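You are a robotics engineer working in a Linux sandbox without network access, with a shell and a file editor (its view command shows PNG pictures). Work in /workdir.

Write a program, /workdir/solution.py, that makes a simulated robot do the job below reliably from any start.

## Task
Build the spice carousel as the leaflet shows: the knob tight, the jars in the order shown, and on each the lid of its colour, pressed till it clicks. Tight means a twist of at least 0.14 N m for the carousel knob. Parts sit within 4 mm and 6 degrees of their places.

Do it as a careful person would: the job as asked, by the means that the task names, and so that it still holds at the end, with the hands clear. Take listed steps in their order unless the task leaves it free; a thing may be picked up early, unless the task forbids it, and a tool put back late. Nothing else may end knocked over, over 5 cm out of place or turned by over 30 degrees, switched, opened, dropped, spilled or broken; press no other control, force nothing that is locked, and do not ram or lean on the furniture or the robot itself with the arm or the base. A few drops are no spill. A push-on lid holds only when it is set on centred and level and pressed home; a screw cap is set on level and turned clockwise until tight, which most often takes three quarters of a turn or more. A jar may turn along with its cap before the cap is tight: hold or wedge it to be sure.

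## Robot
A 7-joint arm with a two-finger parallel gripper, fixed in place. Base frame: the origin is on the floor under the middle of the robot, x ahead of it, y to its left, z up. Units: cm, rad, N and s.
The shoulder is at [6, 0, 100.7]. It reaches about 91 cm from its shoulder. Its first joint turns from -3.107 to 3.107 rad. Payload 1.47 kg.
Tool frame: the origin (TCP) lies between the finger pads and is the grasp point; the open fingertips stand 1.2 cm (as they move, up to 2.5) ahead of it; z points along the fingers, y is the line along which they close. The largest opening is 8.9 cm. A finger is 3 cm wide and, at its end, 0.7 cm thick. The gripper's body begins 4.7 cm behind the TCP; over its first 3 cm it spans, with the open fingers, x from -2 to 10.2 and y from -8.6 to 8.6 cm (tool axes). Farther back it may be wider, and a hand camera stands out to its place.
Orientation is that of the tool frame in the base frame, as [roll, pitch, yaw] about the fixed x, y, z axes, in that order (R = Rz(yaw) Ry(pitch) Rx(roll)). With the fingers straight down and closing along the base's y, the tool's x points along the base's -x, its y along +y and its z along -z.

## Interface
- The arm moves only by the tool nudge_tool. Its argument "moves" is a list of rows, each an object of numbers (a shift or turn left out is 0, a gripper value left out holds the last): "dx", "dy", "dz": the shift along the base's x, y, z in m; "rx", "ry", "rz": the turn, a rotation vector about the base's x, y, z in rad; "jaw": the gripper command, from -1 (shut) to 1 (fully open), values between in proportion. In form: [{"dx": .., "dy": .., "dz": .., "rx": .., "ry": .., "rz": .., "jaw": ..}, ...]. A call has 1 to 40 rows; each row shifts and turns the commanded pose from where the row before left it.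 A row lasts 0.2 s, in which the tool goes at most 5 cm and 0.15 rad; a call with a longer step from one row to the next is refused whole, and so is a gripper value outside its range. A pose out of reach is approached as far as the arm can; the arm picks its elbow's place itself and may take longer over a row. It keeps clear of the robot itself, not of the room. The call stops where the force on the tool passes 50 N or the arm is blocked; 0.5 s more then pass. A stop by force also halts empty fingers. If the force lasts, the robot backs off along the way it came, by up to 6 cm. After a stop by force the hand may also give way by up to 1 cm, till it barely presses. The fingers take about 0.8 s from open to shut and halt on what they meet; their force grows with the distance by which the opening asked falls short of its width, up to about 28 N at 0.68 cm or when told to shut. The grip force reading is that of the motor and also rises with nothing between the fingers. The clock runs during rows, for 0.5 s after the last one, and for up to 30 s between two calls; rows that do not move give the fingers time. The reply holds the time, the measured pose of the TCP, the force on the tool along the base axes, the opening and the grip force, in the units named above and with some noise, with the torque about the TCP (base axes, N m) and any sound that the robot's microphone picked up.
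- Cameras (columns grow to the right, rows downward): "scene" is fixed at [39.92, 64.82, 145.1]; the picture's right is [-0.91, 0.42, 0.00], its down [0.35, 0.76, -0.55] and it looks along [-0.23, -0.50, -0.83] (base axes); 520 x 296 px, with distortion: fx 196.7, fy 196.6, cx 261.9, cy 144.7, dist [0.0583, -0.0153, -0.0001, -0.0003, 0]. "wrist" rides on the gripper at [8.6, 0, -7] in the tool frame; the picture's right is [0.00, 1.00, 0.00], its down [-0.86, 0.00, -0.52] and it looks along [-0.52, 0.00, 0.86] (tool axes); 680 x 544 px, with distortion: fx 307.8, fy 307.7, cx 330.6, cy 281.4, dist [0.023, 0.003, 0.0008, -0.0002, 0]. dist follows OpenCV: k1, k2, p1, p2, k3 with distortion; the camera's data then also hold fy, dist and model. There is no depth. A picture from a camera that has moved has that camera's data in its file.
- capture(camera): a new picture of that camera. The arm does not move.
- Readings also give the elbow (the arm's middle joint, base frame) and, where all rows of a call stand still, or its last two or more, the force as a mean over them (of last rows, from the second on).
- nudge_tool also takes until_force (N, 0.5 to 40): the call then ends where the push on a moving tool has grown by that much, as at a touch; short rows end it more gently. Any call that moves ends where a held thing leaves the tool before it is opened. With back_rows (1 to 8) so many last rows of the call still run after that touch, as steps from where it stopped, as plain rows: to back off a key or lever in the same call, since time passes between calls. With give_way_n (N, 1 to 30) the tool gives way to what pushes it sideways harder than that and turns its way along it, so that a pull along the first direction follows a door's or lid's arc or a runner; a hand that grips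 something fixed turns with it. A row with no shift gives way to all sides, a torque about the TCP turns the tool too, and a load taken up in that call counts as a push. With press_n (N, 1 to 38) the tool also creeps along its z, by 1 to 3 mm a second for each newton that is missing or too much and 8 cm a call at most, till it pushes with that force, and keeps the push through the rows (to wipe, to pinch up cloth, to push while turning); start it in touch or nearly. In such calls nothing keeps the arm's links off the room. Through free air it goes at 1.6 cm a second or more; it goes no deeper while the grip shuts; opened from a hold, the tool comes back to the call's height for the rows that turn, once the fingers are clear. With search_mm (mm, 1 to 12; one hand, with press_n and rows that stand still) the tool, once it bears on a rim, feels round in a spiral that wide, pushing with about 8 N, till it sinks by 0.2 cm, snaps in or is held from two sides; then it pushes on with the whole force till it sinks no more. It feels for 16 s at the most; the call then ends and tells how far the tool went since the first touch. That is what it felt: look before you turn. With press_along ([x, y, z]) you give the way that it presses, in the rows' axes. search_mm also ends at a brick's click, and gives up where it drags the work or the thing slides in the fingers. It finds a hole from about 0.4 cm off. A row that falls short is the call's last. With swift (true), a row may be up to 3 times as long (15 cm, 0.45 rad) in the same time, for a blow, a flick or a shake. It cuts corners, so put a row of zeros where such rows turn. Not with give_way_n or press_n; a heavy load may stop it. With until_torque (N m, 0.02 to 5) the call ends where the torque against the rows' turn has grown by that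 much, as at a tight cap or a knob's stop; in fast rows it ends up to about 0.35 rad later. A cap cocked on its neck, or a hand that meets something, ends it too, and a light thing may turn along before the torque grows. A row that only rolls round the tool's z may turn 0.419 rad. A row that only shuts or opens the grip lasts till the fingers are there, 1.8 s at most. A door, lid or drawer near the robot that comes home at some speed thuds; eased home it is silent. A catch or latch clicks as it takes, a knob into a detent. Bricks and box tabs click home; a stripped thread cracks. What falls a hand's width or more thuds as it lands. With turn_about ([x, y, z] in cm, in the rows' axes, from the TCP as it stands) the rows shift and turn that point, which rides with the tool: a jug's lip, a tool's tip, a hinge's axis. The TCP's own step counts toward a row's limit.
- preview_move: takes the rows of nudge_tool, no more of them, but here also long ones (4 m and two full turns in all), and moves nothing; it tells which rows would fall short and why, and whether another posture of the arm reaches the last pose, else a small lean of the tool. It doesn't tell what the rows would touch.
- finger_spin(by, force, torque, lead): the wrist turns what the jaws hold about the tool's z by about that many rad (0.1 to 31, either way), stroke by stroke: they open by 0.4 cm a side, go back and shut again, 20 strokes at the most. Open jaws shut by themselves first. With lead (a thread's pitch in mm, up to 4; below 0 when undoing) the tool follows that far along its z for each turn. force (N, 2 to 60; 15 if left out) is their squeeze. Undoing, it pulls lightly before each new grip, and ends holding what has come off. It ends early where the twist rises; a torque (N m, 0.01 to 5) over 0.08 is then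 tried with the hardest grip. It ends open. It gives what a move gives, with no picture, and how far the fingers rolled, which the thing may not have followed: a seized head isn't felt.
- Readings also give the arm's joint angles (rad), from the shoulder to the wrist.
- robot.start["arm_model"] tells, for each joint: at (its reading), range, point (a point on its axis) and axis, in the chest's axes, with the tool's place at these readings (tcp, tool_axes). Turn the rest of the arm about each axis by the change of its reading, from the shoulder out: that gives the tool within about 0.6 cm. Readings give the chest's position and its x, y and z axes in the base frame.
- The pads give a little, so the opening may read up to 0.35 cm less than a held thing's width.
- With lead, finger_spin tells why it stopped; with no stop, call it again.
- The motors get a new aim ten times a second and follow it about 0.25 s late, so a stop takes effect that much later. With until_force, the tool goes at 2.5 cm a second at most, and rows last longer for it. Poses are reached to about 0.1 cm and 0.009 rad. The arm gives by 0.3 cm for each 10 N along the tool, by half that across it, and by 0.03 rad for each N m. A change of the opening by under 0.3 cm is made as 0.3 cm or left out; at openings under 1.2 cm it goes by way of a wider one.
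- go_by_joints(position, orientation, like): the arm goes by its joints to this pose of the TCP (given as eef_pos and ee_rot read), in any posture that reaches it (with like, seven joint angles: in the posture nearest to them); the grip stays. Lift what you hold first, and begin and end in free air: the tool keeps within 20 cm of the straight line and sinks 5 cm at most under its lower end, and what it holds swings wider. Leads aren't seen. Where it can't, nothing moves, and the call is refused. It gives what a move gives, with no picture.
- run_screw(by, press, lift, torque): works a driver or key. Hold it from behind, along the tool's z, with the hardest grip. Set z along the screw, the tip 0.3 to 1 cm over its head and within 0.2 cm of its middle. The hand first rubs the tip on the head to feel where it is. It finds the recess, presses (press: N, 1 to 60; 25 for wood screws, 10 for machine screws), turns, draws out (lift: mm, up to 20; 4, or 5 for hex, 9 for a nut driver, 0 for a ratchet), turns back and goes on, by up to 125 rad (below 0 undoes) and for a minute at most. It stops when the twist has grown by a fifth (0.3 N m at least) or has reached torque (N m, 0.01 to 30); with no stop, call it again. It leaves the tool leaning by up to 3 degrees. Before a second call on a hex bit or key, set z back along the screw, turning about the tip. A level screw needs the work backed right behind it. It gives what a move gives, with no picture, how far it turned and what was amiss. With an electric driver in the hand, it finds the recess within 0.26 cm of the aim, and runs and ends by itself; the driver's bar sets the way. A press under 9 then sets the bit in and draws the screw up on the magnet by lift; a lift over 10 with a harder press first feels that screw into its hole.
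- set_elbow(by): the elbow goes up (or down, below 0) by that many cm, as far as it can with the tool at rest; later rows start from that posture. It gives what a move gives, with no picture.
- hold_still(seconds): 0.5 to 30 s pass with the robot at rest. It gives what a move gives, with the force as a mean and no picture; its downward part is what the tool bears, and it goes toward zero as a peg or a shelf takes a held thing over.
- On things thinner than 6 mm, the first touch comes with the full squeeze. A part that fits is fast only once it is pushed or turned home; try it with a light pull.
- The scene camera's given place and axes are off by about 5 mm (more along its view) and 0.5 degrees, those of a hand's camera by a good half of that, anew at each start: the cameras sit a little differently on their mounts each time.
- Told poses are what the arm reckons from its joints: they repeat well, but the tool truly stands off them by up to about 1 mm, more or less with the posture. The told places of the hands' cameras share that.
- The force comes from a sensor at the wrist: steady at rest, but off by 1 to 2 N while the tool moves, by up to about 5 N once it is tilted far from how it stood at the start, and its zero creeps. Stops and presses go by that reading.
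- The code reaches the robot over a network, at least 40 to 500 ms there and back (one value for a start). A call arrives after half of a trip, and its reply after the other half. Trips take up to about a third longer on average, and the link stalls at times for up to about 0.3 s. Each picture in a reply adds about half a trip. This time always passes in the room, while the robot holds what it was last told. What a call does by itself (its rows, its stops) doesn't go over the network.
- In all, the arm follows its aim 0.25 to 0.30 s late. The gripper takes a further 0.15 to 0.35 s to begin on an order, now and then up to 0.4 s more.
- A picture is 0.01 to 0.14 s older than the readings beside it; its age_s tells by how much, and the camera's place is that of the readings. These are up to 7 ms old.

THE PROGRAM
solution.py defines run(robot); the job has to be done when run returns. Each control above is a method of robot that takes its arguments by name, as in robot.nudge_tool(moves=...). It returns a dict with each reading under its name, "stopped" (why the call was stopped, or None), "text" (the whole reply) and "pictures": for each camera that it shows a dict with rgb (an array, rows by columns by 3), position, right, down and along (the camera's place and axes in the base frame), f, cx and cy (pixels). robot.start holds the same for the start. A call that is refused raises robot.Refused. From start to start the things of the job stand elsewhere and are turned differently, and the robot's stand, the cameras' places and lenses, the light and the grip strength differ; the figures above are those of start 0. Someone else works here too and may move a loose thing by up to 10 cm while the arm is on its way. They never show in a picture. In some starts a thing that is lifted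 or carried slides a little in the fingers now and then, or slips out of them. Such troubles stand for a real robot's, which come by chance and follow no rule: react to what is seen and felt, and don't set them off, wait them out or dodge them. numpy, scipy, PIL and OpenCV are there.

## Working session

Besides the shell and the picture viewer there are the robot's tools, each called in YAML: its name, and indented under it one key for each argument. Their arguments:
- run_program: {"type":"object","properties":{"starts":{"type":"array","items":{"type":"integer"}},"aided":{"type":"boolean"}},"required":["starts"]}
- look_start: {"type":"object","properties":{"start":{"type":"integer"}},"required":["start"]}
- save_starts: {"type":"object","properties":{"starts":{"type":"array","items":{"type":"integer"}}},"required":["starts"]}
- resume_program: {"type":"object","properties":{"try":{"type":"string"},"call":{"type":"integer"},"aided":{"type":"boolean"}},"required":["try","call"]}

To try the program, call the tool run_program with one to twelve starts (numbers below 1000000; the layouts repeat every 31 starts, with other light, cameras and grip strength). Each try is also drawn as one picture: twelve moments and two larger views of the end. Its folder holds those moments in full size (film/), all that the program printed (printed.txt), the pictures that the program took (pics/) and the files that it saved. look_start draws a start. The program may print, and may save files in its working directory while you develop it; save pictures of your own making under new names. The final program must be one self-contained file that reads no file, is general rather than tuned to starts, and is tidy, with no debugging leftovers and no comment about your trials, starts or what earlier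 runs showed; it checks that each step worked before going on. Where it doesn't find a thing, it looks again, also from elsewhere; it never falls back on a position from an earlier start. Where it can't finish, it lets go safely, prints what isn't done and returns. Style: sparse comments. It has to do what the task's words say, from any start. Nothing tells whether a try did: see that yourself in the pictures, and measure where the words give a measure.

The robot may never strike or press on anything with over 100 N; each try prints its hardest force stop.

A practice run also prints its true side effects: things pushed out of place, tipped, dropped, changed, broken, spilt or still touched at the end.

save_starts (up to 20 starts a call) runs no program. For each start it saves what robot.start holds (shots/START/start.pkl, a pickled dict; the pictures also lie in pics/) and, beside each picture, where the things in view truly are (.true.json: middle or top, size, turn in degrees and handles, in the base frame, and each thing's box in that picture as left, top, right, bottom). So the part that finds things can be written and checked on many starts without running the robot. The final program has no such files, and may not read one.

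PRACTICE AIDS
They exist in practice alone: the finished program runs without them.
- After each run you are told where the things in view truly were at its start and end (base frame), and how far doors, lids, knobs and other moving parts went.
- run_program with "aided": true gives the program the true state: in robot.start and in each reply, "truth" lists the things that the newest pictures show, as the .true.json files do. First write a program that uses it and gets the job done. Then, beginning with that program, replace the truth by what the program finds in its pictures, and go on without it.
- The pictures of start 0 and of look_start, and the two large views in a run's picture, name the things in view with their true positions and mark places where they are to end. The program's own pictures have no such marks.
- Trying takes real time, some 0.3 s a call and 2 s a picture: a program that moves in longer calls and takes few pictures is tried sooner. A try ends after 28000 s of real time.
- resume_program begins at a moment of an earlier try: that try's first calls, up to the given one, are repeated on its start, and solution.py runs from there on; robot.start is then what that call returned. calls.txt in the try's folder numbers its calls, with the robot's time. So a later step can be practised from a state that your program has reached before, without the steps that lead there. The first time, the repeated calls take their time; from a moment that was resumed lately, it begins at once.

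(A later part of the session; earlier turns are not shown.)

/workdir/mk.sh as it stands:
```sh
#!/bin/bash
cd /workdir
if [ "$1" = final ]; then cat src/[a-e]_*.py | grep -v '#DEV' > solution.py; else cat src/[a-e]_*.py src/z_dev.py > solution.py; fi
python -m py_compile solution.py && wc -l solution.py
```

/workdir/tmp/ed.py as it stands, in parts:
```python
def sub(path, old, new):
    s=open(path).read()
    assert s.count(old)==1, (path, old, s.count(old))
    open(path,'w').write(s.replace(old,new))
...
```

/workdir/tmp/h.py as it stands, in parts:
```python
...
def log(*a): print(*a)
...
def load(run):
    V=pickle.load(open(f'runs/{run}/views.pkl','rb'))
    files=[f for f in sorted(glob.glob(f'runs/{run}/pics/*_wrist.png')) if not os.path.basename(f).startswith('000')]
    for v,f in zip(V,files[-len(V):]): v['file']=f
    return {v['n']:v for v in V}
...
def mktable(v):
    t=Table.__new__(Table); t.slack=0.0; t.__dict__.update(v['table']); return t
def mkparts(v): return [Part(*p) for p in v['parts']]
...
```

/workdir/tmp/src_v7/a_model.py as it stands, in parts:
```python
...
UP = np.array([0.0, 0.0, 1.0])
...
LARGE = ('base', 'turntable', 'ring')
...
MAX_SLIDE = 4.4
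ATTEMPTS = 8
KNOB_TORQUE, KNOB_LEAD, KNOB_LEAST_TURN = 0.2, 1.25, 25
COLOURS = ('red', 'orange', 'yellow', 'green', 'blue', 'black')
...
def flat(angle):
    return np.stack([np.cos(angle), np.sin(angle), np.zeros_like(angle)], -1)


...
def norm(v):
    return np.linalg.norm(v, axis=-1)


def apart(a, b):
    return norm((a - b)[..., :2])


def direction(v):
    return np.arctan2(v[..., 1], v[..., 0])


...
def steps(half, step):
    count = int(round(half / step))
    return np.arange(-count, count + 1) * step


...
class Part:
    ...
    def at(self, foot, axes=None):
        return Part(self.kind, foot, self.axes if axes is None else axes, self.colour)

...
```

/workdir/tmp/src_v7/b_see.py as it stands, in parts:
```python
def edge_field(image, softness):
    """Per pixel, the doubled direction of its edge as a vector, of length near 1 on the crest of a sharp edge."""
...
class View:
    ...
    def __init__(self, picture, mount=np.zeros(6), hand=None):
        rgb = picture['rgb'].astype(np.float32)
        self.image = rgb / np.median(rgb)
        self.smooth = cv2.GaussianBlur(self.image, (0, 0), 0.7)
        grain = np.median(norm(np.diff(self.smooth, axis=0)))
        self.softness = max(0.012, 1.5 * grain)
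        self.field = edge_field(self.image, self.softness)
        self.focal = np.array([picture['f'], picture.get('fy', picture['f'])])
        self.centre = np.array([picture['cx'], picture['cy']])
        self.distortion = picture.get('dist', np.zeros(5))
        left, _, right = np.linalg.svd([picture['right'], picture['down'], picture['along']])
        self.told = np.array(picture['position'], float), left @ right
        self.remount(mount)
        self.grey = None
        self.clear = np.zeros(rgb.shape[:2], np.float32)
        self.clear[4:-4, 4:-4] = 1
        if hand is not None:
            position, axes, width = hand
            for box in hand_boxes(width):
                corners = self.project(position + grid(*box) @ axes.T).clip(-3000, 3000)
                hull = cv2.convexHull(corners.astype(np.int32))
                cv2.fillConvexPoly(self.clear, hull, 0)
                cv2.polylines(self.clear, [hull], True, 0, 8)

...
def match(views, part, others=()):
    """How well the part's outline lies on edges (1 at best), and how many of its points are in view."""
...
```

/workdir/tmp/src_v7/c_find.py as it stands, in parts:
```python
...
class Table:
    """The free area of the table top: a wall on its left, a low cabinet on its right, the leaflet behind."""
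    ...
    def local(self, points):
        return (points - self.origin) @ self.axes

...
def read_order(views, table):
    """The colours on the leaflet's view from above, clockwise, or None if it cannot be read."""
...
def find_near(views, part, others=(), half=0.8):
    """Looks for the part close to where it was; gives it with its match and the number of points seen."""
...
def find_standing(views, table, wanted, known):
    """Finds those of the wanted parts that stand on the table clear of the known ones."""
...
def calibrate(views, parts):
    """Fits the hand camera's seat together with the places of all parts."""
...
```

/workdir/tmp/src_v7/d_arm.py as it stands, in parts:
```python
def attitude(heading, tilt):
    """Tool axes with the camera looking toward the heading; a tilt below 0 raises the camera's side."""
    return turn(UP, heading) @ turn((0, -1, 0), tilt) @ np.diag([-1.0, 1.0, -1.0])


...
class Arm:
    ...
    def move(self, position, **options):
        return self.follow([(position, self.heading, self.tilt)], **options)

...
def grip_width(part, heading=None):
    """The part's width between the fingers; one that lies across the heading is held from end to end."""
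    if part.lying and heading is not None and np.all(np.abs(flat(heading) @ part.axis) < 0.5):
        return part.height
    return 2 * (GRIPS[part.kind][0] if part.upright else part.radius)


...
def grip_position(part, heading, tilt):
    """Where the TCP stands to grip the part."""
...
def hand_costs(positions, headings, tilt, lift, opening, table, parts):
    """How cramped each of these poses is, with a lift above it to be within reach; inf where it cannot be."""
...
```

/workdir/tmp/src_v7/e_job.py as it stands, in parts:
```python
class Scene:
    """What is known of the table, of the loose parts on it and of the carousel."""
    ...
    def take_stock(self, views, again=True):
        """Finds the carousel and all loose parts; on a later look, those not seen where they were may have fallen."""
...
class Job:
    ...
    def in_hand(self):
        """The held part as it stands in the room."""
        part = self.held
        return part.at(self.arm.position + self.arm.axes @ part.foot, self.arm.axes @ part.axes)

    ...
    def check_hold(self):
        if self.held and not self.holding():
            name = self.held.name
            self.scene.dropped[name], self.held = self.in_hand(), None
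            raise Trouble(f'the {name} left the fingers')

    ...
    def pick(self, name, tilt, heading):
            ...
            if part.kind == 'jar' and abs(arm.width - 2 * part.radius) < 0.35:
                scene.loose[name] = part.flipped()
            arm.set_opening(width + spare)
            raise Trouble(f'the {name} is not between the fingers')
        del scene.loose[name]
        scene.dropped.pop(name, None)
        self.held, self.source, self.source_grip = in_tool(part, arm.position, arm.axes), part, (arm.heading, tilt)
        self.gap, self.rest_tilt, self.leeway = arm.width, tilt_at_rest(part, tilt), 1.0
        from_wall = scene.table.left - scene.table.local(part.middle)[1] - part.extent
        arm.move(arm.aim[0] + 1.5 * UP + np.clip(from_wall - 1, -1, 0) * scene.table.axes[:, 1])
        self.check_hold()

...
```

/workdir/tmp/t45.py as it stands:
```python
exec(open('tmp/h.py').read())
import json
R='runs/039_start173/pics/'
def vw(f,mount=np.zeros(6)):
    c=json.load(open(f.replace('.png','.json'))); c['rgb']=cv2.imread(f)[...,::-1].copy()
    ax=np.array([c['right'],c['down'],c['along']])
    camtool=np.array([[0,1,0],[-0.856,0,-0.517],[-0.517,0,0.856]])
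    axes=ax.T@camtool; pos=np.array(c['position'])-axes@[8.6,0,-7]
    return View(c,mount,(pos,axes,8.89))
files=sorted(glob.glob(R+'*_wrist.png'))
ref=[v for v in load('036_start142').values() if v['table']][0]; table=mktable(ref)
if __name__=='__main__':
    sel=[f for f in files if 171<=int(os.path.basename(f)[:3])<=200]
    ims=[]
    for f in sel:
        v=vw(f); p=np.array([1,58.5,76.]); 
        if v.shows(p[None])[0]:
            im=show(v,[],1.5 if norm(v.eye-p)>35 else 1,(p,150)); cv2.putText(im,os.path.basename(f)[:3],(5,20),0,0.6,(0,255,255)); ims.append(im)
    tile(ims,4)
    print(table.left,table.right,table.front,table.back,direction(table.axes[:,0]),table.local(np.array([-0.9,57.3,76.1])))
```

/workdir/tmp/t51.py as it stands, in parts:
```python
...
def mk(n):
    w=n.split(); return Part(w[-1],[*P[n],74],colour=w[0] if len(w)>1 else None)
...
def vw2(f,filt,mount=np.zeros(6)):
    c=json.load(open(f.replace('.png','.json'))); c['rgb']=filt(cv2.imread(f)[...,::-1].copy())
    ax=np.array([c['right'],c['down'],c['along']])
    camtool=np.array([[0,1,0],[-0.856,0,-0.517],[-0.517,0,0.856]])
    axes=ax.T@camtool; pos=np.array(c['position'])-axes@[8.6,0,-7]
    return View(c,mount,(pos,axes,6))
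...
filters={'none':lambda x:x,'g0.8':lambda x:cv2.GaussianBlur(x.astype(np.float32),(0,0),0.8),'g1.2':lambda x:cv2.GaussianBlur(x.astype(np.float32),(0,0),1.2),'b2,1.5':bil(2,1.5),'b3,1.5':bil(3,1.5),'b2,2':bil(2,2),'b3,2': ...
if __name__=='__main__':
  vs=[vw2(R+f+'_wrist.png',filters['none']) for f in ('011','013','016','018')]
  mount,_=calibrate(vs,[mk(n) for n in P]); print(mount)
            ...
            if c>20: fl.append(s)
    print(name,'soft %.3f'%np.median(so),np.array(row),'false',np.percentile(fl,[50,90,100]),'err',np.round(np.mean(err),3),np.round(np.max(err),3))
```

```bash
cd /workdir && sed -n '/^def attitude/,/^class Arm/p' solution.py | head -120; sed -n '/    def spare/,/^class Job/p' solution.py
```

```text
def attitude(heading, tilt):
    """Tool axes with the camera looking toward the heading; a tilt below 0 raises the camera's side."""
    return turn(UP, heading) @ turn((0, -1, 0), tilt) @ np.diag([-1.0, 1.0, -1.0])


def stretch(position, axes):
    """Distance from the shoulder to the wrist joint at this tool pose."""
    along = axes[..., 2]
    offset = SHOULDER - (position - HAND_LENGTH * along)
    depth = (offset * along).sum(-1)
    return np.hypot(depth, np.sqrt(np.maximum((offset ** 2).sum(-1) - depth ** 2, 0)) - WRIST_OFFSET)


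def bearing(position, heading, tilt):
    return azimuth(position - HAND_LENGTH * np.sin(tilt)[..., None] * flat(heading))


def roll(position, heading, tilt):
    """About what the last joint reads at this pose."""
    return wrap(bearing(position, heading, tilt) - heading - np.pi)


def forearm(position, axes):
    """Two points in the forearm and two in its side bracket, and how far the hand is bent (0 is singular)."""
    along = axes[..., 2]
    end = position - HAND_LENGTH * along
    way = azimuth(end)
    side = flat(way + np.pi / 2)
    offset = np.cross(along, side)
    wrist = end - WRIST_OFFSET * offset / norm(offset)[..., None]
    span = norm(wrist - SHOULDER)
    opening = np.arccos(np.clip((span ** 2 + FOREARM ** 2 - UPPER_ARM ** 2) / (2 * FOREARM * span), -1, 1))
    pitch = (np.arcsin((wrist[..., 2] - SHOULDER[2]) / span) - opening - 0.22)[..., None]
    line = np.cos(pitch) * flat(way) + np.sin(pitch) * UP
    bend = (along * np.cross(side, line)).sum(-1) + np.abs((along * side).sum(-1))
    hinge = np.cross(along, line)
    bracket = wrist + 6 * hinge / (norm(hinge)[..., None] + 1e-6)
    return np.stack([wrist, wrist - 9 * line, bracket, bracket - 7 * line], -2), bend


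def within_reach(position, heading, tilt):
    axes = attitude(heading, tilt)
    inner = apart(position - HAND_LENGTH * axes[..., 2], SHOULDER)
    rolled = np.abs(roll(position, heading, tilt)) + 0.5 * max(abs(tilt) - 0.3, 0)
    return (stretch(position, axes) < MAX_STRETCH) & (inner > 19) & (rolled < MAX_ROLL)


def leaned(position, axes):
    """These tool axes, leaned outward no more than is needed to reach the position."""
    options = turn(flat(azimuth(position) - np.pi / 2), np.arange(0, 0.9, 0.01)) @ axes
    return options[np.maximum(stretch(position, options), MAX_STRETCH).argmin()]


class Arm:
    def spare(self, part):
        return NARROW if part.upright and part.foot[2] > TABLE + 0.5 else WIDE

    def costs(self, part, tilt, headings=HEADINGS):
        """For each heading, how cramped it is to hold the part where it stands, in the carousel or on the table."""
        lift, others = 3, self.parts(part.name)
        if self.spare(part) == NARROW:
            lift, others = TABLE + ENTRIES[part.kind] + 1 - part.foot[2], self.parts(part.name, f'{part.colour} jar')
        opening = grip_width(part, headings) + self.spare(part)
        costs = hand_costs(grip_position(part, headings, tilt), headings, tilt, lift, opening, self.table, others)
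        return costs + sum(np.exp(-(wrap(headings - way) / 0.7) ** 2) for old, way in self.bumps if part.like(old))

    def plan(self, part, noise, limit):
        """Tilt, heading at the pick and heading at the seat for building this part in; None if too cramped."""
        seat = self.seat(part)
        tilts = np.zeros(1) if part.kind == 'knob' else TILTS
        pick, place = (np.array([self.costs(posed, tilt) for tilt in tilts]) for posed in (part, part.at(seat)))
        turning = HEADINGS[None, :] - HEADINGS[:, None]
        costs = pick[:, :, None] + place[:, None, :] + 0.02 * np.abs(wrap(turning))
        costs += 1.5 * (tilts[:, None, None] - GRIPS[part.kind][2]) ** 2 + noise(costs.shape)
        if part.kind == 'ring':
            costs += 0.1 * np.cos(6 * (direction(part.axes[:, 0]) + turning - azimuth(seat)))
        tilt, first, second = np.unravel_index(costs.argmin(), costs.shape)
        return (tilts[tilt], HEADINGS[first], HEADINGS[second]) if costs.min() < limit else None

    def grips(self, part):
        """Ways (cost, tilt, heading) to lift the part off the table; those that turn a tipped one up cost least."""
        tilts, options = np.r_[-0.9, -0.8, TILTS] if part.upright else np.r_[TIPPING, TILTS[::2]], []
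        for tilt, by_ends in [(tilt, False) for tilt in tilts] + [(tilt, True) for tilt in TILTS[::2] if part.lying]:
            headings, extra = HEADINGS, 1.5 * (tilt - GRIPS[part.kind][2]) ** 2 + 1.5 * (not part.upright) + by_ends
            if turns_up(part, tilt):
                extra = 0.3 * (part.kind == 'lid' and (tilt > 0) != part.lying)
            if part.lying:
                halves = np.array([tilt > 0] if turns_up(part, tilt) else [0, 1])
                headings = direction(part.axis) + np.pi * (halves + by_ends / 2)
            costs = self.costs(part, tilt, headings) + extra
            options += [(cost, tilt, heading) for cost, heading in zip(costs, headings) if cost < np.inf]
        return sorted(options)

    def free_spots(self, part, avoid):
        """Places on the table with room all round, the handiest first."""
        table = self.table
        spots = table.origin + grid(steps(40, 1.5), steps(40, 1.5), [0]) @ table.axes.T
        room = np.minimum(table.room(spots) + (1 if part.radius > 5 else -1), table.left - table.local(spots)[:, 1] - 5)
        for other in [*self.parts(part.name), *avoid]:
            room = np.minimum(room, apart(spots, other.middle) - (9.1 if other.kind == 'base' else other.extent))
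        merit = np.minimum(room - part.extent, 7) - 0.5 * np.maximum(np.abs(apart(spots, SHOULDER) - 50) - 13, 0)
        merit, fits = np.exp(merit - 0.02 * apart(spots, part.middle)), room > part.extent + 1
        return peaks(merit[fits], spots[fits], min((fits.sum() + 3) // 4, 40), 3.5)

    def plan_aside(self, held, tilt, source, avoid):
        """Spot and heading for setting a part down with room round it, and a way to turn it up if it is tipped."""
        opening = (held.height if abs(held.axis[1]) > 0.7 else grip_width(source)) + WIDE
        for spot in self.free_spots(source, avoid):
            positions, rests = zip(*(rest_pose(held, spot, heading, tilt) for heading in HEADINGS))
            costs = hand_costs(np.array(positions), HEADINGS, tilt, 10, opening, self.table, self.parts(held.name))
            for index in np.argsort(costs)[:(costs < 1.5).sum():2]:
                if rests[index].upright or min(self.grips(rests[index]), default=[9])[0] < 1:
                    return spot, HEADINGS[index]
        return None

    def nearer(self, part, limit):
        """The freest place within this distance of the shoulder to which a large part can be drawn."""
        ways = flat(azimuth(part.foot) + np.pi + steps(1.2, 0.1))
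        lengths = np.arange(0.5, apart(part.foot, SHOULDER) - limit + 3, 0.25)
        goals = part.foot + np.vstack(lengths[:, None, None] * ways)
        goals = goals[apart(goals, SHOULDER) < limit - 0.5]
        crowding = 2 * (self.table.left - self.table.local(goals)[:, 1] < part.radius)
        for other in self.parts(part.name):
            crowding += apart(goals, other.middle) < other.extent + (part.radius + 0.5 if other.radius > 5 else 9.6)
        shifts = apart(goals, part.foot)
        return goals[(crowding + 0.2 * shifts + 3 * (shifts > MAX_SLIDE)).argmin()]

    def shut_in(self, part):
        """Whether this loose part will be hard to grip once the carousel has grown."""
        centre = self.built['base'].foot
        if part.radius > 5 or apart(part.foot, centre) > 20:
            return False
        stack = [Part(kind, centre + SEATS[kind] * UP) for kind in ('ring', 'sleeve')]
        if part.colour:
            stack += [Part('lid', centre + HOLE_CIRCLE * flat(angle) + SEATS['lid'] * UP) for angle in HEADINGS[::4]]
            stack += [Part('knob', centre + SEATS['knob'] * UP)]
        opening = grip_width(part) + WIDE
        return all(hand_costs(grip_position(part, HEADINGS, tilt), HEADINGS, tilt, 3, opening, self.table, stack).min()
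                   > 1 - 1.5 * tilt ** 2 for tilt in sorted(TILTS, key=abs))

    def choose_holes(self):
        """Chooses the hole for the first jar so that all jars and lids are handiest to put in."""
        def by_tilt(part):
            return np.array([self.costs(part, tilt).min() for tilt in TILTS])

        small = [part for part in self.loose.values() if part.colour and part.upright]
        picks = {part.name: by_tilt(part) + 1.5 * TILTS ** 2 for part in small}
        places = {kind: [by_tilt(Part(kind, np.r_[hole[:2], TABLE + SEATS[kind]]))
                         for hole in self.built['ring'].holes()] for kind in ('jar', 'lid')}
        self.first_hole = min(range(6), key=lambda first: sum(
            min((picks[part.name] + places[part.kind][(first - self.order.index(part.colour)) % 6]).min(), 3)
            for part in small))


class Job:
```

```bash
cd /workdir && sed -n '/^def hand_points/,/^class Scene/p' solution.py | head -110; grep -n "^def hand_costs" solution.py; cat src/z_dev.py; cat tmp/ed.py; grep -h "left the fingers" runs/*/log.txt | awk '{$1="";print}' | sed 's/.*the \(.*\) left.*/\1/' | awk '{print $NF}' | sort | uniq -c
```

```text
978:def hand_costs(positions, headings, tilt, lift, opening, table, parts):


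import pickle, time  #DEV
np.set_printoptions(precision=2, suppress=True, linewidth=200)  #DEV
LOG = open('log.txt', 'w'); STATE = dict(n=0, t=0, views=[], truth={}, t0=time.time(), short=[])  #DEV
def fmt(a):  #DEV
    if isinstance(a, (float, np.floating)): return f'{a:.2f}'  #DEV
    if isinstance(a, list) and a and isinstance(a[0], (float, np.floating)): return str(np.array(a))  #DEV
    return str(a)  #DEV
def log(*a):  #DEV
    line = f"{STATE['n']} " + ' '.join(fmt(x) for x in a); LOG.write(line + '\n'); LOG.flush()  #DEV
    if a[0] == 'TROUBLE': STATE['short'].append(line)  #DEV
def logreply(arm):  #DEV
    r = arm.reply  #DEV
    if 'text' in r and hasattr(arm, 'aim'): STATE['n'] += 1  #DEV
    for t in r.get('truth') or []: STATE['truth'][t['name']] = t  #DEV
    skip = ('text', 'truth', 'pictures', 'chest axes', 'chest position', 'elbow', 't', 'eef_pos', 'ee_rot', 'ft_force', 'ft_torque', 'width', 'grip_force', 'joint angles', 'mean force', "joints allow a turn about the tool's z of", 'arm_model')  #DEV
    extra = {k[:30]: str(v)[:70] for k, v in r.items() if v is not None and k not in skip}  #DEV
    e = arm.position - arm.aim[0] if hasattr(arm, 'aim') else 0  #DEV
    log('  .', r['t'], arm.position, 'e', e, 'F', r['ft_force'], 'w', r['width'], 'q', np.array(r['joint angles']), extra or '')  #DEV
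def logview(job, picture):  #DEV
    STATE['n'] += 1  #DEV
    STATE['views'].append(dict(n=STATE['n'], mount=job.mount, hand=(job.arm.position, job.arm.axes, job.arm.width), cam={k: v for k, v in picture.items() if k != 'rgb'},  #DEV
        parts=[(p.kind, p.foot, p.axes, p.colour) for p in (job.scene.parts() if job.scene else []) + ([job.in_hand()] if job.held else [])], held=job.held and (job.held.kind, job.held.foot, job.held.axes, job.held.colour), built=job.scene and list(job.scene.built), table=job.scene and vars(job.scene.table), order=job.scene and job.scene.order, first=job.scene and job.scene.first_hole))  #DEV
    pickle.dump(STATE['views'], open('views.pkl', 'wb'))  #DEV
def logstock(job, wanted):  #DEV
    log('stock', len(job.loose), 'of', len(wanted), ' '.join(f'{n}{p.middle[:2].round(1)}' + ('' if p.upright else str(p.axis)) for n, p in job.loose.items()))  #DEV
def logtruth(job, name):  #DEV
    pass  #DEV
def logend(job):  #DEV
    print('done', len(job.done), 'real', round(time.time() - STATE['t0']), 'cpu', round(time.process_time()), *STATE['short'][:8], sep='; ')  #DEV
def sub(path, old, new):
    s=open(path).read()
    assert s.count(old)==1, (path, old, s.count(old))
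    open(path,'w').write(s.replace(old,new))
A,B,C,D,E=('/workdir/src/'+n for n in ('a_model.py','b_see.py','c_find.py','d_arm.py','e_job.py'))
     12 jar
      5 lid
      2 ring
      1 sleeve
      1 turntable
```

```bash
cd /workdir && sed -n 895,1000p solution.py; sed -n '/def pick/,/def let_go/p' src/e_job.py | grep -n "DEV"
```

```text
        aside = (np.array(self.reply['elbow']) - SHOULDER) @ flat(azimuth(wrist) + np.pi / 2)
        if abs(aside) > 7:
            self.call(self.robot.set_elbow, by=40)
            self.resync()


def grip_width(part, heading=None):
    """The part's width between the fingers; one that lies across the heading is held from end to end."""
    if part.lying and heading is not None and np.all(np.abs(flat(heading) @ part.axis) < 0.5):
        return part.height
    return 2 * (GRIPS[part.kind][0] if part.upright else part.radius)


def turns_up(part, tilt):
    """Whether the part, gripped with this tilt, is to be set down a quarter turn on."""
    return not part.upright and tilt in TIPPING


def grip_position(part, heading, tilt):
    """Where the TCP stands to grip the part."""
    axes, tip = attitude(heading, tilt), fingertip(grip_width(part, heading))
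    if turns_up(part, tilt):
        order = 1 if part.lying else -1
        room = np.array([part.radius, part.height / 2])[::order] - 0.2 - 1.5 * np.abs([np.sin(tilt), np.cos(tilt)])
        down, ahead = np.minimum(room, (1.2, 0.9)[::order]) * [1, np.sign(tilt)]
        return part.middle - down * UP + ahead * flat(heading) - axes @ [0, 0, tip]
    low = part.foot + GRIPS[part.kind][1] * UP
    if not part.upright:
        low = part.middle - min(part.middle[2] - TABLE - 0.3, 1.2) * UP
    along = np.clip(1.4 * tilt, -0.8, 0.8)
    return low + (1.5 - abs(along)) * abs(np.sin(tilt)) * UP - axes @ [along, 0, tip]


def in_tool(part, position, axes):
    """The part in the frame of a tool that grips it from this pose."""
    held = part.at((part.foot - position) @ axes, axes.T @ part.axes)
    return held.at(held.foot - [0, held.middle[1], 0])


def tilt_at_rest(part, tilt):
    return tilt - np.sign(tilt) * np.pi / 2 * turns_up(part, tilt)


def rest_pose(held, spot, heading, tilt):
    """The position at which the hand sets the held part down on this spot, and the part as it then rests."""
    axes = attitude(heading, tilt)
    rest = held.at(spot, axes @ held.axes).resting(spot)
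    return rest.middle - axes @ held.middle, rest


def skin(boxes, spacing):
    points = []
    for box in boxes:
        cloud = grid(*[np.linspace(low, high, int(abs(high - low) / spacing) + 2) for low, high in box])
        points.append(cloud[((cloud == cloud.min(0)) | (cloud == cloud.max(0))).any(1)])
    return np.vstack(points)


@functools.cache
def hand_clouds(width):
    """Points on the fingers, and on the rest of the hand with its plug, camera and wrist, in the tool frame."""
    boxes = hand_boxes(width)
    fingers = [box for box in boxes if box[2][1] > fingertip(width) - 2]
    fittings = [((-5.1, -2), (-2, 2), (-12.5, -8.2)), ((7.3, 10.1), (-1.7, 1.7), (-9.7, -6.5)),
                ((3.5, 7.5), (-1, 1), (-12.5, -10))]
    around = flat(np.linspace(0, 2 * np.pi, 16, endpoint=False))
    wrist = [around * radii - depth * UP for depth, radii in (
        (10, [2.7, 5, 0]), (12.5, [3.2, 4.6, 0]), (15, 3.9), (17.5, 5), (20, 6), (23, 6.2), (26, 6.2), (29, 6.2),
        (32, 6.2))]
    return skin(fingers, 0.9), np.vstack([skin([box for box in boxes if box not in fingers] + fittings, 1.3), *wrist])


def clearance(points, table, parts):
    """The least distance of each cloud of points from the room and from the parts, taken as solid down to the table."""
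    least = table.clearance(points).min(-1)
    for part in parts:
        for place, radius, top in part.columns():
            low = (points[..., 2] < top + 7).any(0)
            gaps = np.maximum(apart(points[:, low], place) - radius, points[:, low, 2] - top)
            least = np.minimum(least, gaps.min(-1, initial=np.inf))
    return least


def hand_costs(positions, headings, tilt, lift, opening, table, parts):
    """How cramped each of these poses is, with a lift above it to be within reach; inf where it cannot be."""
    costs = np.full(len(headings), np.inf)
    good = within_reach(positions + lift * UP, headings, tilt)
    if good.any():
        positions, headings, axes = positions[good], headings[good], attitude(headings[good], tilt)
        fingers, body = (positions[:, None] + cloud @ np.swapaxes(axes, 1, 2) for cloud in hand_clouds(opening))
        bones, bend = forearm(positions, axes)
        close = [part for part in parts if apart(part.middle, positions[0]) < part.extent + 20 + 25 * abs(tilt)]
        near, far = (clearance(cloud, table, close) + table.slack for cloud in (fingers, body))
        free = (near > 0) & (far > 0.3) & (body[..., 2].min(1) > TABLE + 0.6)
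        free &= clearance(bones[:, :2], table, parts) > 6
        if abs(tilt) > STEEP:
            free &= clearance(bones[:, 2:], table, parts) > 6
            free &= (bend > 0.2) & (np.abs(direction(np.einsum('ni,nij->nj', bones[:, 0] - bones[:, 1], axes))) < 2.6)
        cost = np.exp(-near / 0.35) + np.exp((0.4 - far) / 0.5) + 0.01 * roll(positions, headings, tilt) ** 2
        costs[good] = np.where(free & (bend > -0.2), cost + 0.3 * np.exp(-bend / 0.15), np.inf)
    return costs


class Scene:
    """What is known of the table, of the loose parts on it and of the carousel."""

27:        log('grip', name, arm.width, tilt)  #DEV
```

```bash
cd /workdir && python - <<'E'
import glob,re
import numpy as np
for f in sorted(glob.glob('runs/*/log.txt')):
    L=open(f).read().split('\n')
    for i,l in enumerate(L):
        m=re.search(r'TROUBLE.*the (.*) left the fingers',l)
        if not m: continue
        name=m.group(1)
        prev=[x for x in L[:i] if re.match(r'\d+   \.',x)]
        def pos(x): return np.array([float(v) for v in re.search(r'\[(.*?)\]',x).group(1).split()])
        here=pos(prev[-1])
        after=None
        for x in L[i:]:
            k=re.search(r'stock.*?'+name+r'\[(.*?)\](\[.*?\])?',x)
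            if k: after=np.array([float(v) for v in k.group(1).split()]); tip=k.group(2); break
        print(f.split('/')[1],name,'tcp z',here[2],'ended',None if after is None else round(float(np.linalg.norm(after-here[:2])),1),'cm away', 'tipped' if after is not None and tip else '')
E
```

```text
017_start20 orange lid tcp z 79.96 ended None cm away 
018_start20 blue lid tcp z 96.15 ended None cm away 
023_start11 blue jar tcp z 96.28 ended 1.7 cm away tipped
023_start13 ring tcp z 94.55 ended 8.7 cm away 
024_start46 turntable tcp z 91.77 ended 1.1 cm away 
024_start46 orange jar tcp z 84.17 ended 0.7 cm away 
024_start56 ring tcp z 82.13 ended 2.5 cm away 
025_start51 red jar tcp z 84.81 ended 0.3 cm away 
025_start51 green jar tcp z 98.68 ended 1.7 cm away 
028_start95 blue jar tcp z 84.85 ended 0.6 cm away 
028_start97 black jar tcp z 96.24 ended 1.3 cm away 
033_start109 red jar tcp z 97.24 ended 4.7 cm away tipped
033_start112 sleeve tcp z 95.31 ended 34.9 cm away tipped
033_start117 red lid tcp z 95.28 ended 6.3 cm away 
035_start122 blue jar tcp z 99.79 ended 1.7 cm away 
036_start141 blue jar tcp z 96.5 ended 1.9 cm away 
036_start141 blue jar tcp z 94.79 ended 1.4 cm away 
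037_start145 green lid tcp z 79.06 ended 0.6 cm away 
037_start146 black lid tcp z 95.49 ended 4.7 cm away 
038_start156 black jar tcp z 98.87 ended 0.5 cm away 
038_start160 black jar tcp z 84.66 ended 0.8 cm away 
```

```bash
cd /workdir && cat > tmp/t52.py <<'E'
exec(open('tmp/t51.py').read().split("if __name__")[0])
order0=None
def noisy(k,seed):
    rng=np.random.default_rng(seed)
    def f(rgb):
        n=cv2.GaussianBlur(rng.normal(size=rgb.shape).astype(np.float32),(0,0),0.5)
        return (rgb+k*n/n.std()).clip(0,255).astype(np.float32)
    return f
truth={n:mk(n) for n in P}
truth.update({'turntable':Part('turntable',[73.7,41.6,74]),'ring':Part('ring',[72.8,-6.4,74])})
for k in (0,2.0,3.2):
  for blur in (0,0.8,1.2,1.6):
    nz=noisy(k,1)
    filt=lambda rgb:(cv2.GaussianBlur(nz(rgb),(0,0),blur) if blur else nz(rgb))
    vs=[vw2(R+f+'_wrist.png',filt) for f in ('011','013','016','018')]
    middle=np.array([73.2,17.6,74])
    try:
        large=find_standing(vs,Table(vs,middle),[Part(kind,UP) for kind in LARGE],[])
        mount,_=calibrate(vs,large); table=Table(vs,middle); order=read_order(vs,table)
        sc=Scene(table,order or list(COLOURS)); sc.take_stock(vs,again=False)
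        mount,parts=calibrate(vs,sc.parts())
        errs={p.name:apart(p.foot,truth[p.name].foot) for p in parts if p.name in truth}
        sco=[match(vs,p,parts)[0] for p in parts]
        row=[]
        for f,n in cases:
            if n=='orange jar': continue
            v=vw2(R+f+'_wrist.png',filt,mount)
            row.append(find_near([v],mk(n),[])[1])
        print(k,blur,'soft %.3f'%vs[0].softness,len(parts),order and ''.join(o[:3] for o in order),'err mean %.2f max %.2f'%(np.mean(list(errs.values())),max(errs.values())),'minscore %.2f'%min(sco),'close min %.2f med %.2f'%(min(row),np.median(row)),'%.1f %.1f %.1f %.1f'%(table.left,table.right,table.front,table.back),flush=True)
    except Exception as e: print(k,blur,'fail',repr(e))
E
python tmp/t52.py
```

```text
0 0 soft 0.050 17 redblabluoragreyel err mean 0.17 max 0.33 minscore 0.40 close min 0.35 med 0.37 35.8 -38.6 -33.2 12.8
0 0.8 soft 0.032 17 redblabluoragreyel err mean 0.17 max 0.33 minscore 0.45 close min 0.40 med 0.44 36.0 -38.4 -33.4 12.6
0 1.2 soft 0.024 17 redblabluoragreyel err mean 0.17 max 0.33 minscore 0.48 close min 0.43 med 0.49 37.4 -38.2 -33.4 12.8
0 1.6 soft 0.019 17 redblabluoragreyel err mean 0.18 max 0.34 minscore 0.48 close min 0.44 med 0.53 37.4 -38.2 -33.4 12.8
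2.0 0 soft 0.065 17 redblabluoragreyel err mean 0.17 max 0.35 minscore 0.36 close min 0.29 med 0.34 35.8 -38.6 -33.2 12.8
2.0 0.8 soft 0.039 17 redblabluoragreyel err mean 0.17 max 0.34 minscore 0.42 close min 0.36 med 0.40 35.8 -38.6 -33.2 12.8
2.0 1.2 soft 0.028 17 redblabluoragreyel err mean 0.17 max 0.34 minscore 0.45 close min 0.39 med 0.46 37.6 -38.0 -33.4 12.8
2.0 1.6 soft 0.021 17 redblabluoragreyel err mean 0.17 max 0.34 minscore 0.47 close min 0.41 med 0.50 37.4 -38.2 -33.4 12.8
3.2 0 soft 0.081 17 redblabluoragreyel err mean 0.18 max 0.36 minscore 0.31 close min 0.23 med 0.30 35.8 -38.6 -33.2 12.8
3.2 0.8 soft 0.047 17 blabluoragreyelred err mean 0.17 max 0.34 minscore 0.38 close min 0.33 med 0.37 35.8 -38.6 -33.2 12.8
3.2 1.2 soft 0.033 17 redblabluoragreyel err mean 0.17 max 0.34 minscore 0.42 close min 0.36 med 0.43 36.0 -38.4 -33.4 12.8
3.2 1.6 soft 0.024 17 redblabluoragreyel err mean 0.18 max 0.35 minscore 0.45 close min 0.39 med 0.47 37.4 -38.2 -33.4 12.8
```

```bash
cd /workdir && python - <<'E'
exec(open('tmp/ed.py').read())
sub(B,"""        self.field = edge_field(self.image, self.softness)
""","""        # Heavy grain weakens every edge, which the factor makes up for.
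        self.field = edge_field(self.image, self.softness) * max(float(self.softness) / 0.03, 1) ** 0.4
""")
sub(A,"""ATTEMPTS = 8
""","""# A small part is brought this far in from the table's front edge, where there is room, before it is lifted high.
EDGE_ROOM = 7.0
ATTEMPTS = 8
""")
sub(E,"""    def nearer(self, part, limit):
""","""    def off_the_edge(self, part, position, heading, tilt):
        \"\"\"A free level shift that takes a part, held just over the table, away from its front edge.\"\"\"
        table, others = self.table, self.parts()
        wanted = EDGE_ROOM - (table.local(part.middle)[0] - table.front)
        shifts = np.arange(1, 7)[:, None, None] * flat(direction(table.axes[:, 0]) + steps(1.2, 0.2))
        ends = shifts.reshape(-1, 3)
        if part.radius > 5 or wanted < 1:
            return np.zeros(3)
        room = table.left - table.local(part.middle + ends)[:, 1] + 0.5
        for other in others:
            room = np.minimum(room, apart(part.middle + ends, other.middle) - other.extent)
        headings = np.full(len(ends), heading)
        costs = hand_costs(position + ends, headings, tilt, 3, grip_width(part, heading), table, others)
        free = np.logical_and.accumulate(((room > part.extent + 1) & (costs < 0.5)).reshape(len(shifts), -1))
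        merit = (np.minimum(ends @ table.axes[:, 0], wanted) - 0.2 * norm(ends)) * free.ravel()
        return ends[merit.argmax()] * (merit.max() > 0.7)

    def nearer(self, part, limit):
""")
s=open(E).read()
i=s.index("from_wall = scene"); print(s[i-10:i+400])
E
sed -n '/    def move(/,/    def set_opening/p' src/d_arm.py; sed -n '/    def follow(/,/    def move(/p' src/d_arm.py
```

```text
0
        from_wall = scene.table.left - scene.table.local(part.middle)[1] - part.extent
        arm.move(arm.aim[0] + 1.5 * UP + np.clip(from_wall - 1, -1, 0) * scene.table.axes[:, 1])
        self.check_hold()

    def let_go(self, spare):
        part, self.held = self.in_hand(), None
        self.arm.set_opening(self.gap + spare + 0.05)
        return part

    def set_down(self, spot, heading):
       
    def move(self, position, **options):
        return self.follow([(position, self.heading, self.tilt)], **options)

    def set_opening(self, width):
    def follow(self, stops, opening=None, **options):
        """Goes through these poses; tells whether it got to the last one without being stopped."""
        for _ in range(3):
            rows, poses = [], list(self.path(stops))
            for _, position, axes in poses:
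                step = np.r_[(position - self.aim[0]) / 100, Rotation.from_matrix(axes @ self.aim[1].T).as_rotvec()]
                count = int(max(norm(step[:3]) / 0.048, norm(step[3:]) / 0.145)) + 1
                rows += [dict(zip(('dx', 'dy', 'dz', 'rx', 'ry', 'rz'), (step / count).tolist()))] * count
                self.aim = position, axes
            if opening is not None:
                rows[0] = dict(rows[0], jaw=2 * min(opening / OPEN, 1) - 1)
            self.send(rows, **options)
            _, self.heading, self.tilt = stops[-1]
            distance, angle = self.miss(*self.aim)
            if not (self.stopped or self.short) and distance < 0.35 and angle < 0.025:
                return True
            self.resync()
            if angle > 0.1:
                self.read_attitude()
            if self.stopped:
                return False
            stops = stops[min(poses, key=lambda pose: np.dot(self.miss(*pose[1:]), (1, 20)))[0]:]
            self.raise_elbow()
        raise Trouble('the arm does not reach its goal')

    def move(self, position, **options):
```

```bash
cd /workdir && python - <<'E'
exec(open('tmp/ed.py').read())
sub(E,"""        shifts = np.arange(1, 7)[:, None, None] * flat(direction(table.axes[:, 0]) + steps(1.2, 0.2))
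        ends = shifts.reshape(-1, 3)
        if part.radius > 5 or wanted < 1:
            return np.zeros(3)
""","""        if part.radius > 5 or wanted < 1:
            return np.zeros(3)
        shifts = np.arange(1, 7)[:, None, None] * flat(direction(table.axes[:, 0]) + steps(1.2, 0.2))
        ends = shifts.reshape(-1, 3)
""")
sub(E,"""        arm.move(arm.aim[0] + 1.5 * UP + np.clip(from_wall - 1, -1, 0) * scene.table.axes[:, 1])
        self.check_hold()
""","""        arm.move(arm.aim[0] + 1.5 * UP + np.clip(from_wall - 1, -1, 0) * scene.table.axes[:, 1])
        self.check_hold()
        shift = scene.off_the_edge(self.in_hand(), arm.position, arm.heading, tilt)
        if shift.any():
            log('edge', name, scene.table.local(part.middle)[0] - scene.table.front, shift)  #DEV
            arm.move(arm.aim[0] + shift)
            self.check_hold()
""")
E
cat > tmp/t53.py <<'E'
exec(open('tmp/h.py').read())
tot=0;near=0;got=[]
for run in sorted(glob.glob('runs/03[678]_start*'))[:30]:
    V=load(run[5:]); ns=sorted(V)
    seen=set()
    for a,b in zip(ns,ns[1:]):
        va,vb=V[a],V[b]
        if not vb['held'] or va['held'] or not va['table']: continue
        kind,_,_,colour=vb['held']; name=Part(kind,UP,colour=colour).name
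        parts=mkparts(va); part=[p for p in parts if p.name==name][0]
        sc=Scene(mktable(va),va['order']); sc.loose={p.name:p for p in parts if p.name!=name}
        pos,axes,_=va['hand']; heading=direction(-axes[:,0]) if abs(axes[2,2])>0.3 else 0
        heading=direction(axes[:,1])-np.pi/2; tilt=np.arctan2(axes[:,2]@flat(heading),-axes[2,2])
        assert np.abs(attitude(heading,tilt)-axes).max()<0.25,(attitude(heading,tilt),axes)
        d=sc.table.local(part.middle)[0]-sc.table.front
        t=time.time(); s=sc.off_the_edge(part.at(part.foot+1.5*UP),grip_position(part,heading,tilt)+1.5*UP,heading,tilt); t=time.time()-t
        tot+=1
        if d<6: near+=1; got.append((d,s@sc.table.axes[:,0],norm(s),t))
got=np.array(got); print(tot,near,(got[:,2]>0).mean()); print(np.percentile(got,[0,10,50,90,100],axis=0)); print(got[got[:,0]<3.5])
E
python tmp/t53.py
```

```text
489 83 1.0
[[1.63 1.   1.   0.  ]
 [2.65 1.65 2.   0.01]
 [4.49 2.76 3.   0.04]
 [5.55 4.51 5.   0.09]
 [6.   5.53 6.   0.12]]
[[2.57 4.61 5.   0.01]
 [2.11 4.9  5.   0.01]
 [1.67 4.13 5.   0.01]
 [3.15 3.92 4.   0.02]
 [2.55 4.61 5.   0.07]
 [3.39 3.68 4.   0.06]
 [2.64 4.61 5.   0.01]
 [3.13 3.92 4.   0.01]
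 [2.92 4.   4.   0.01]
 [1.63 5.53 6.   0.05]
 [2.12 4.9  5.   0.03]
 [3.39 3.68 4.   0.04]
 [3.44 3.68 4.   0.01]
 [3.24 3.92 4.   0.08]
 [3.03 4.   4.   0.01]
 [3.13 1.62 3.   0.02]
 [1.83 5.   5.   0.09]
 [2.69 4.61 5.   0.02]
 [2.34 4.9  5.   0.04]
 [3.01 3.3  4.   0.03]
 [3.15 3.92 4.   0.09]]
```

```bash
cd /workdir && ./mk.sh
```

```text
1860 solution.py
```

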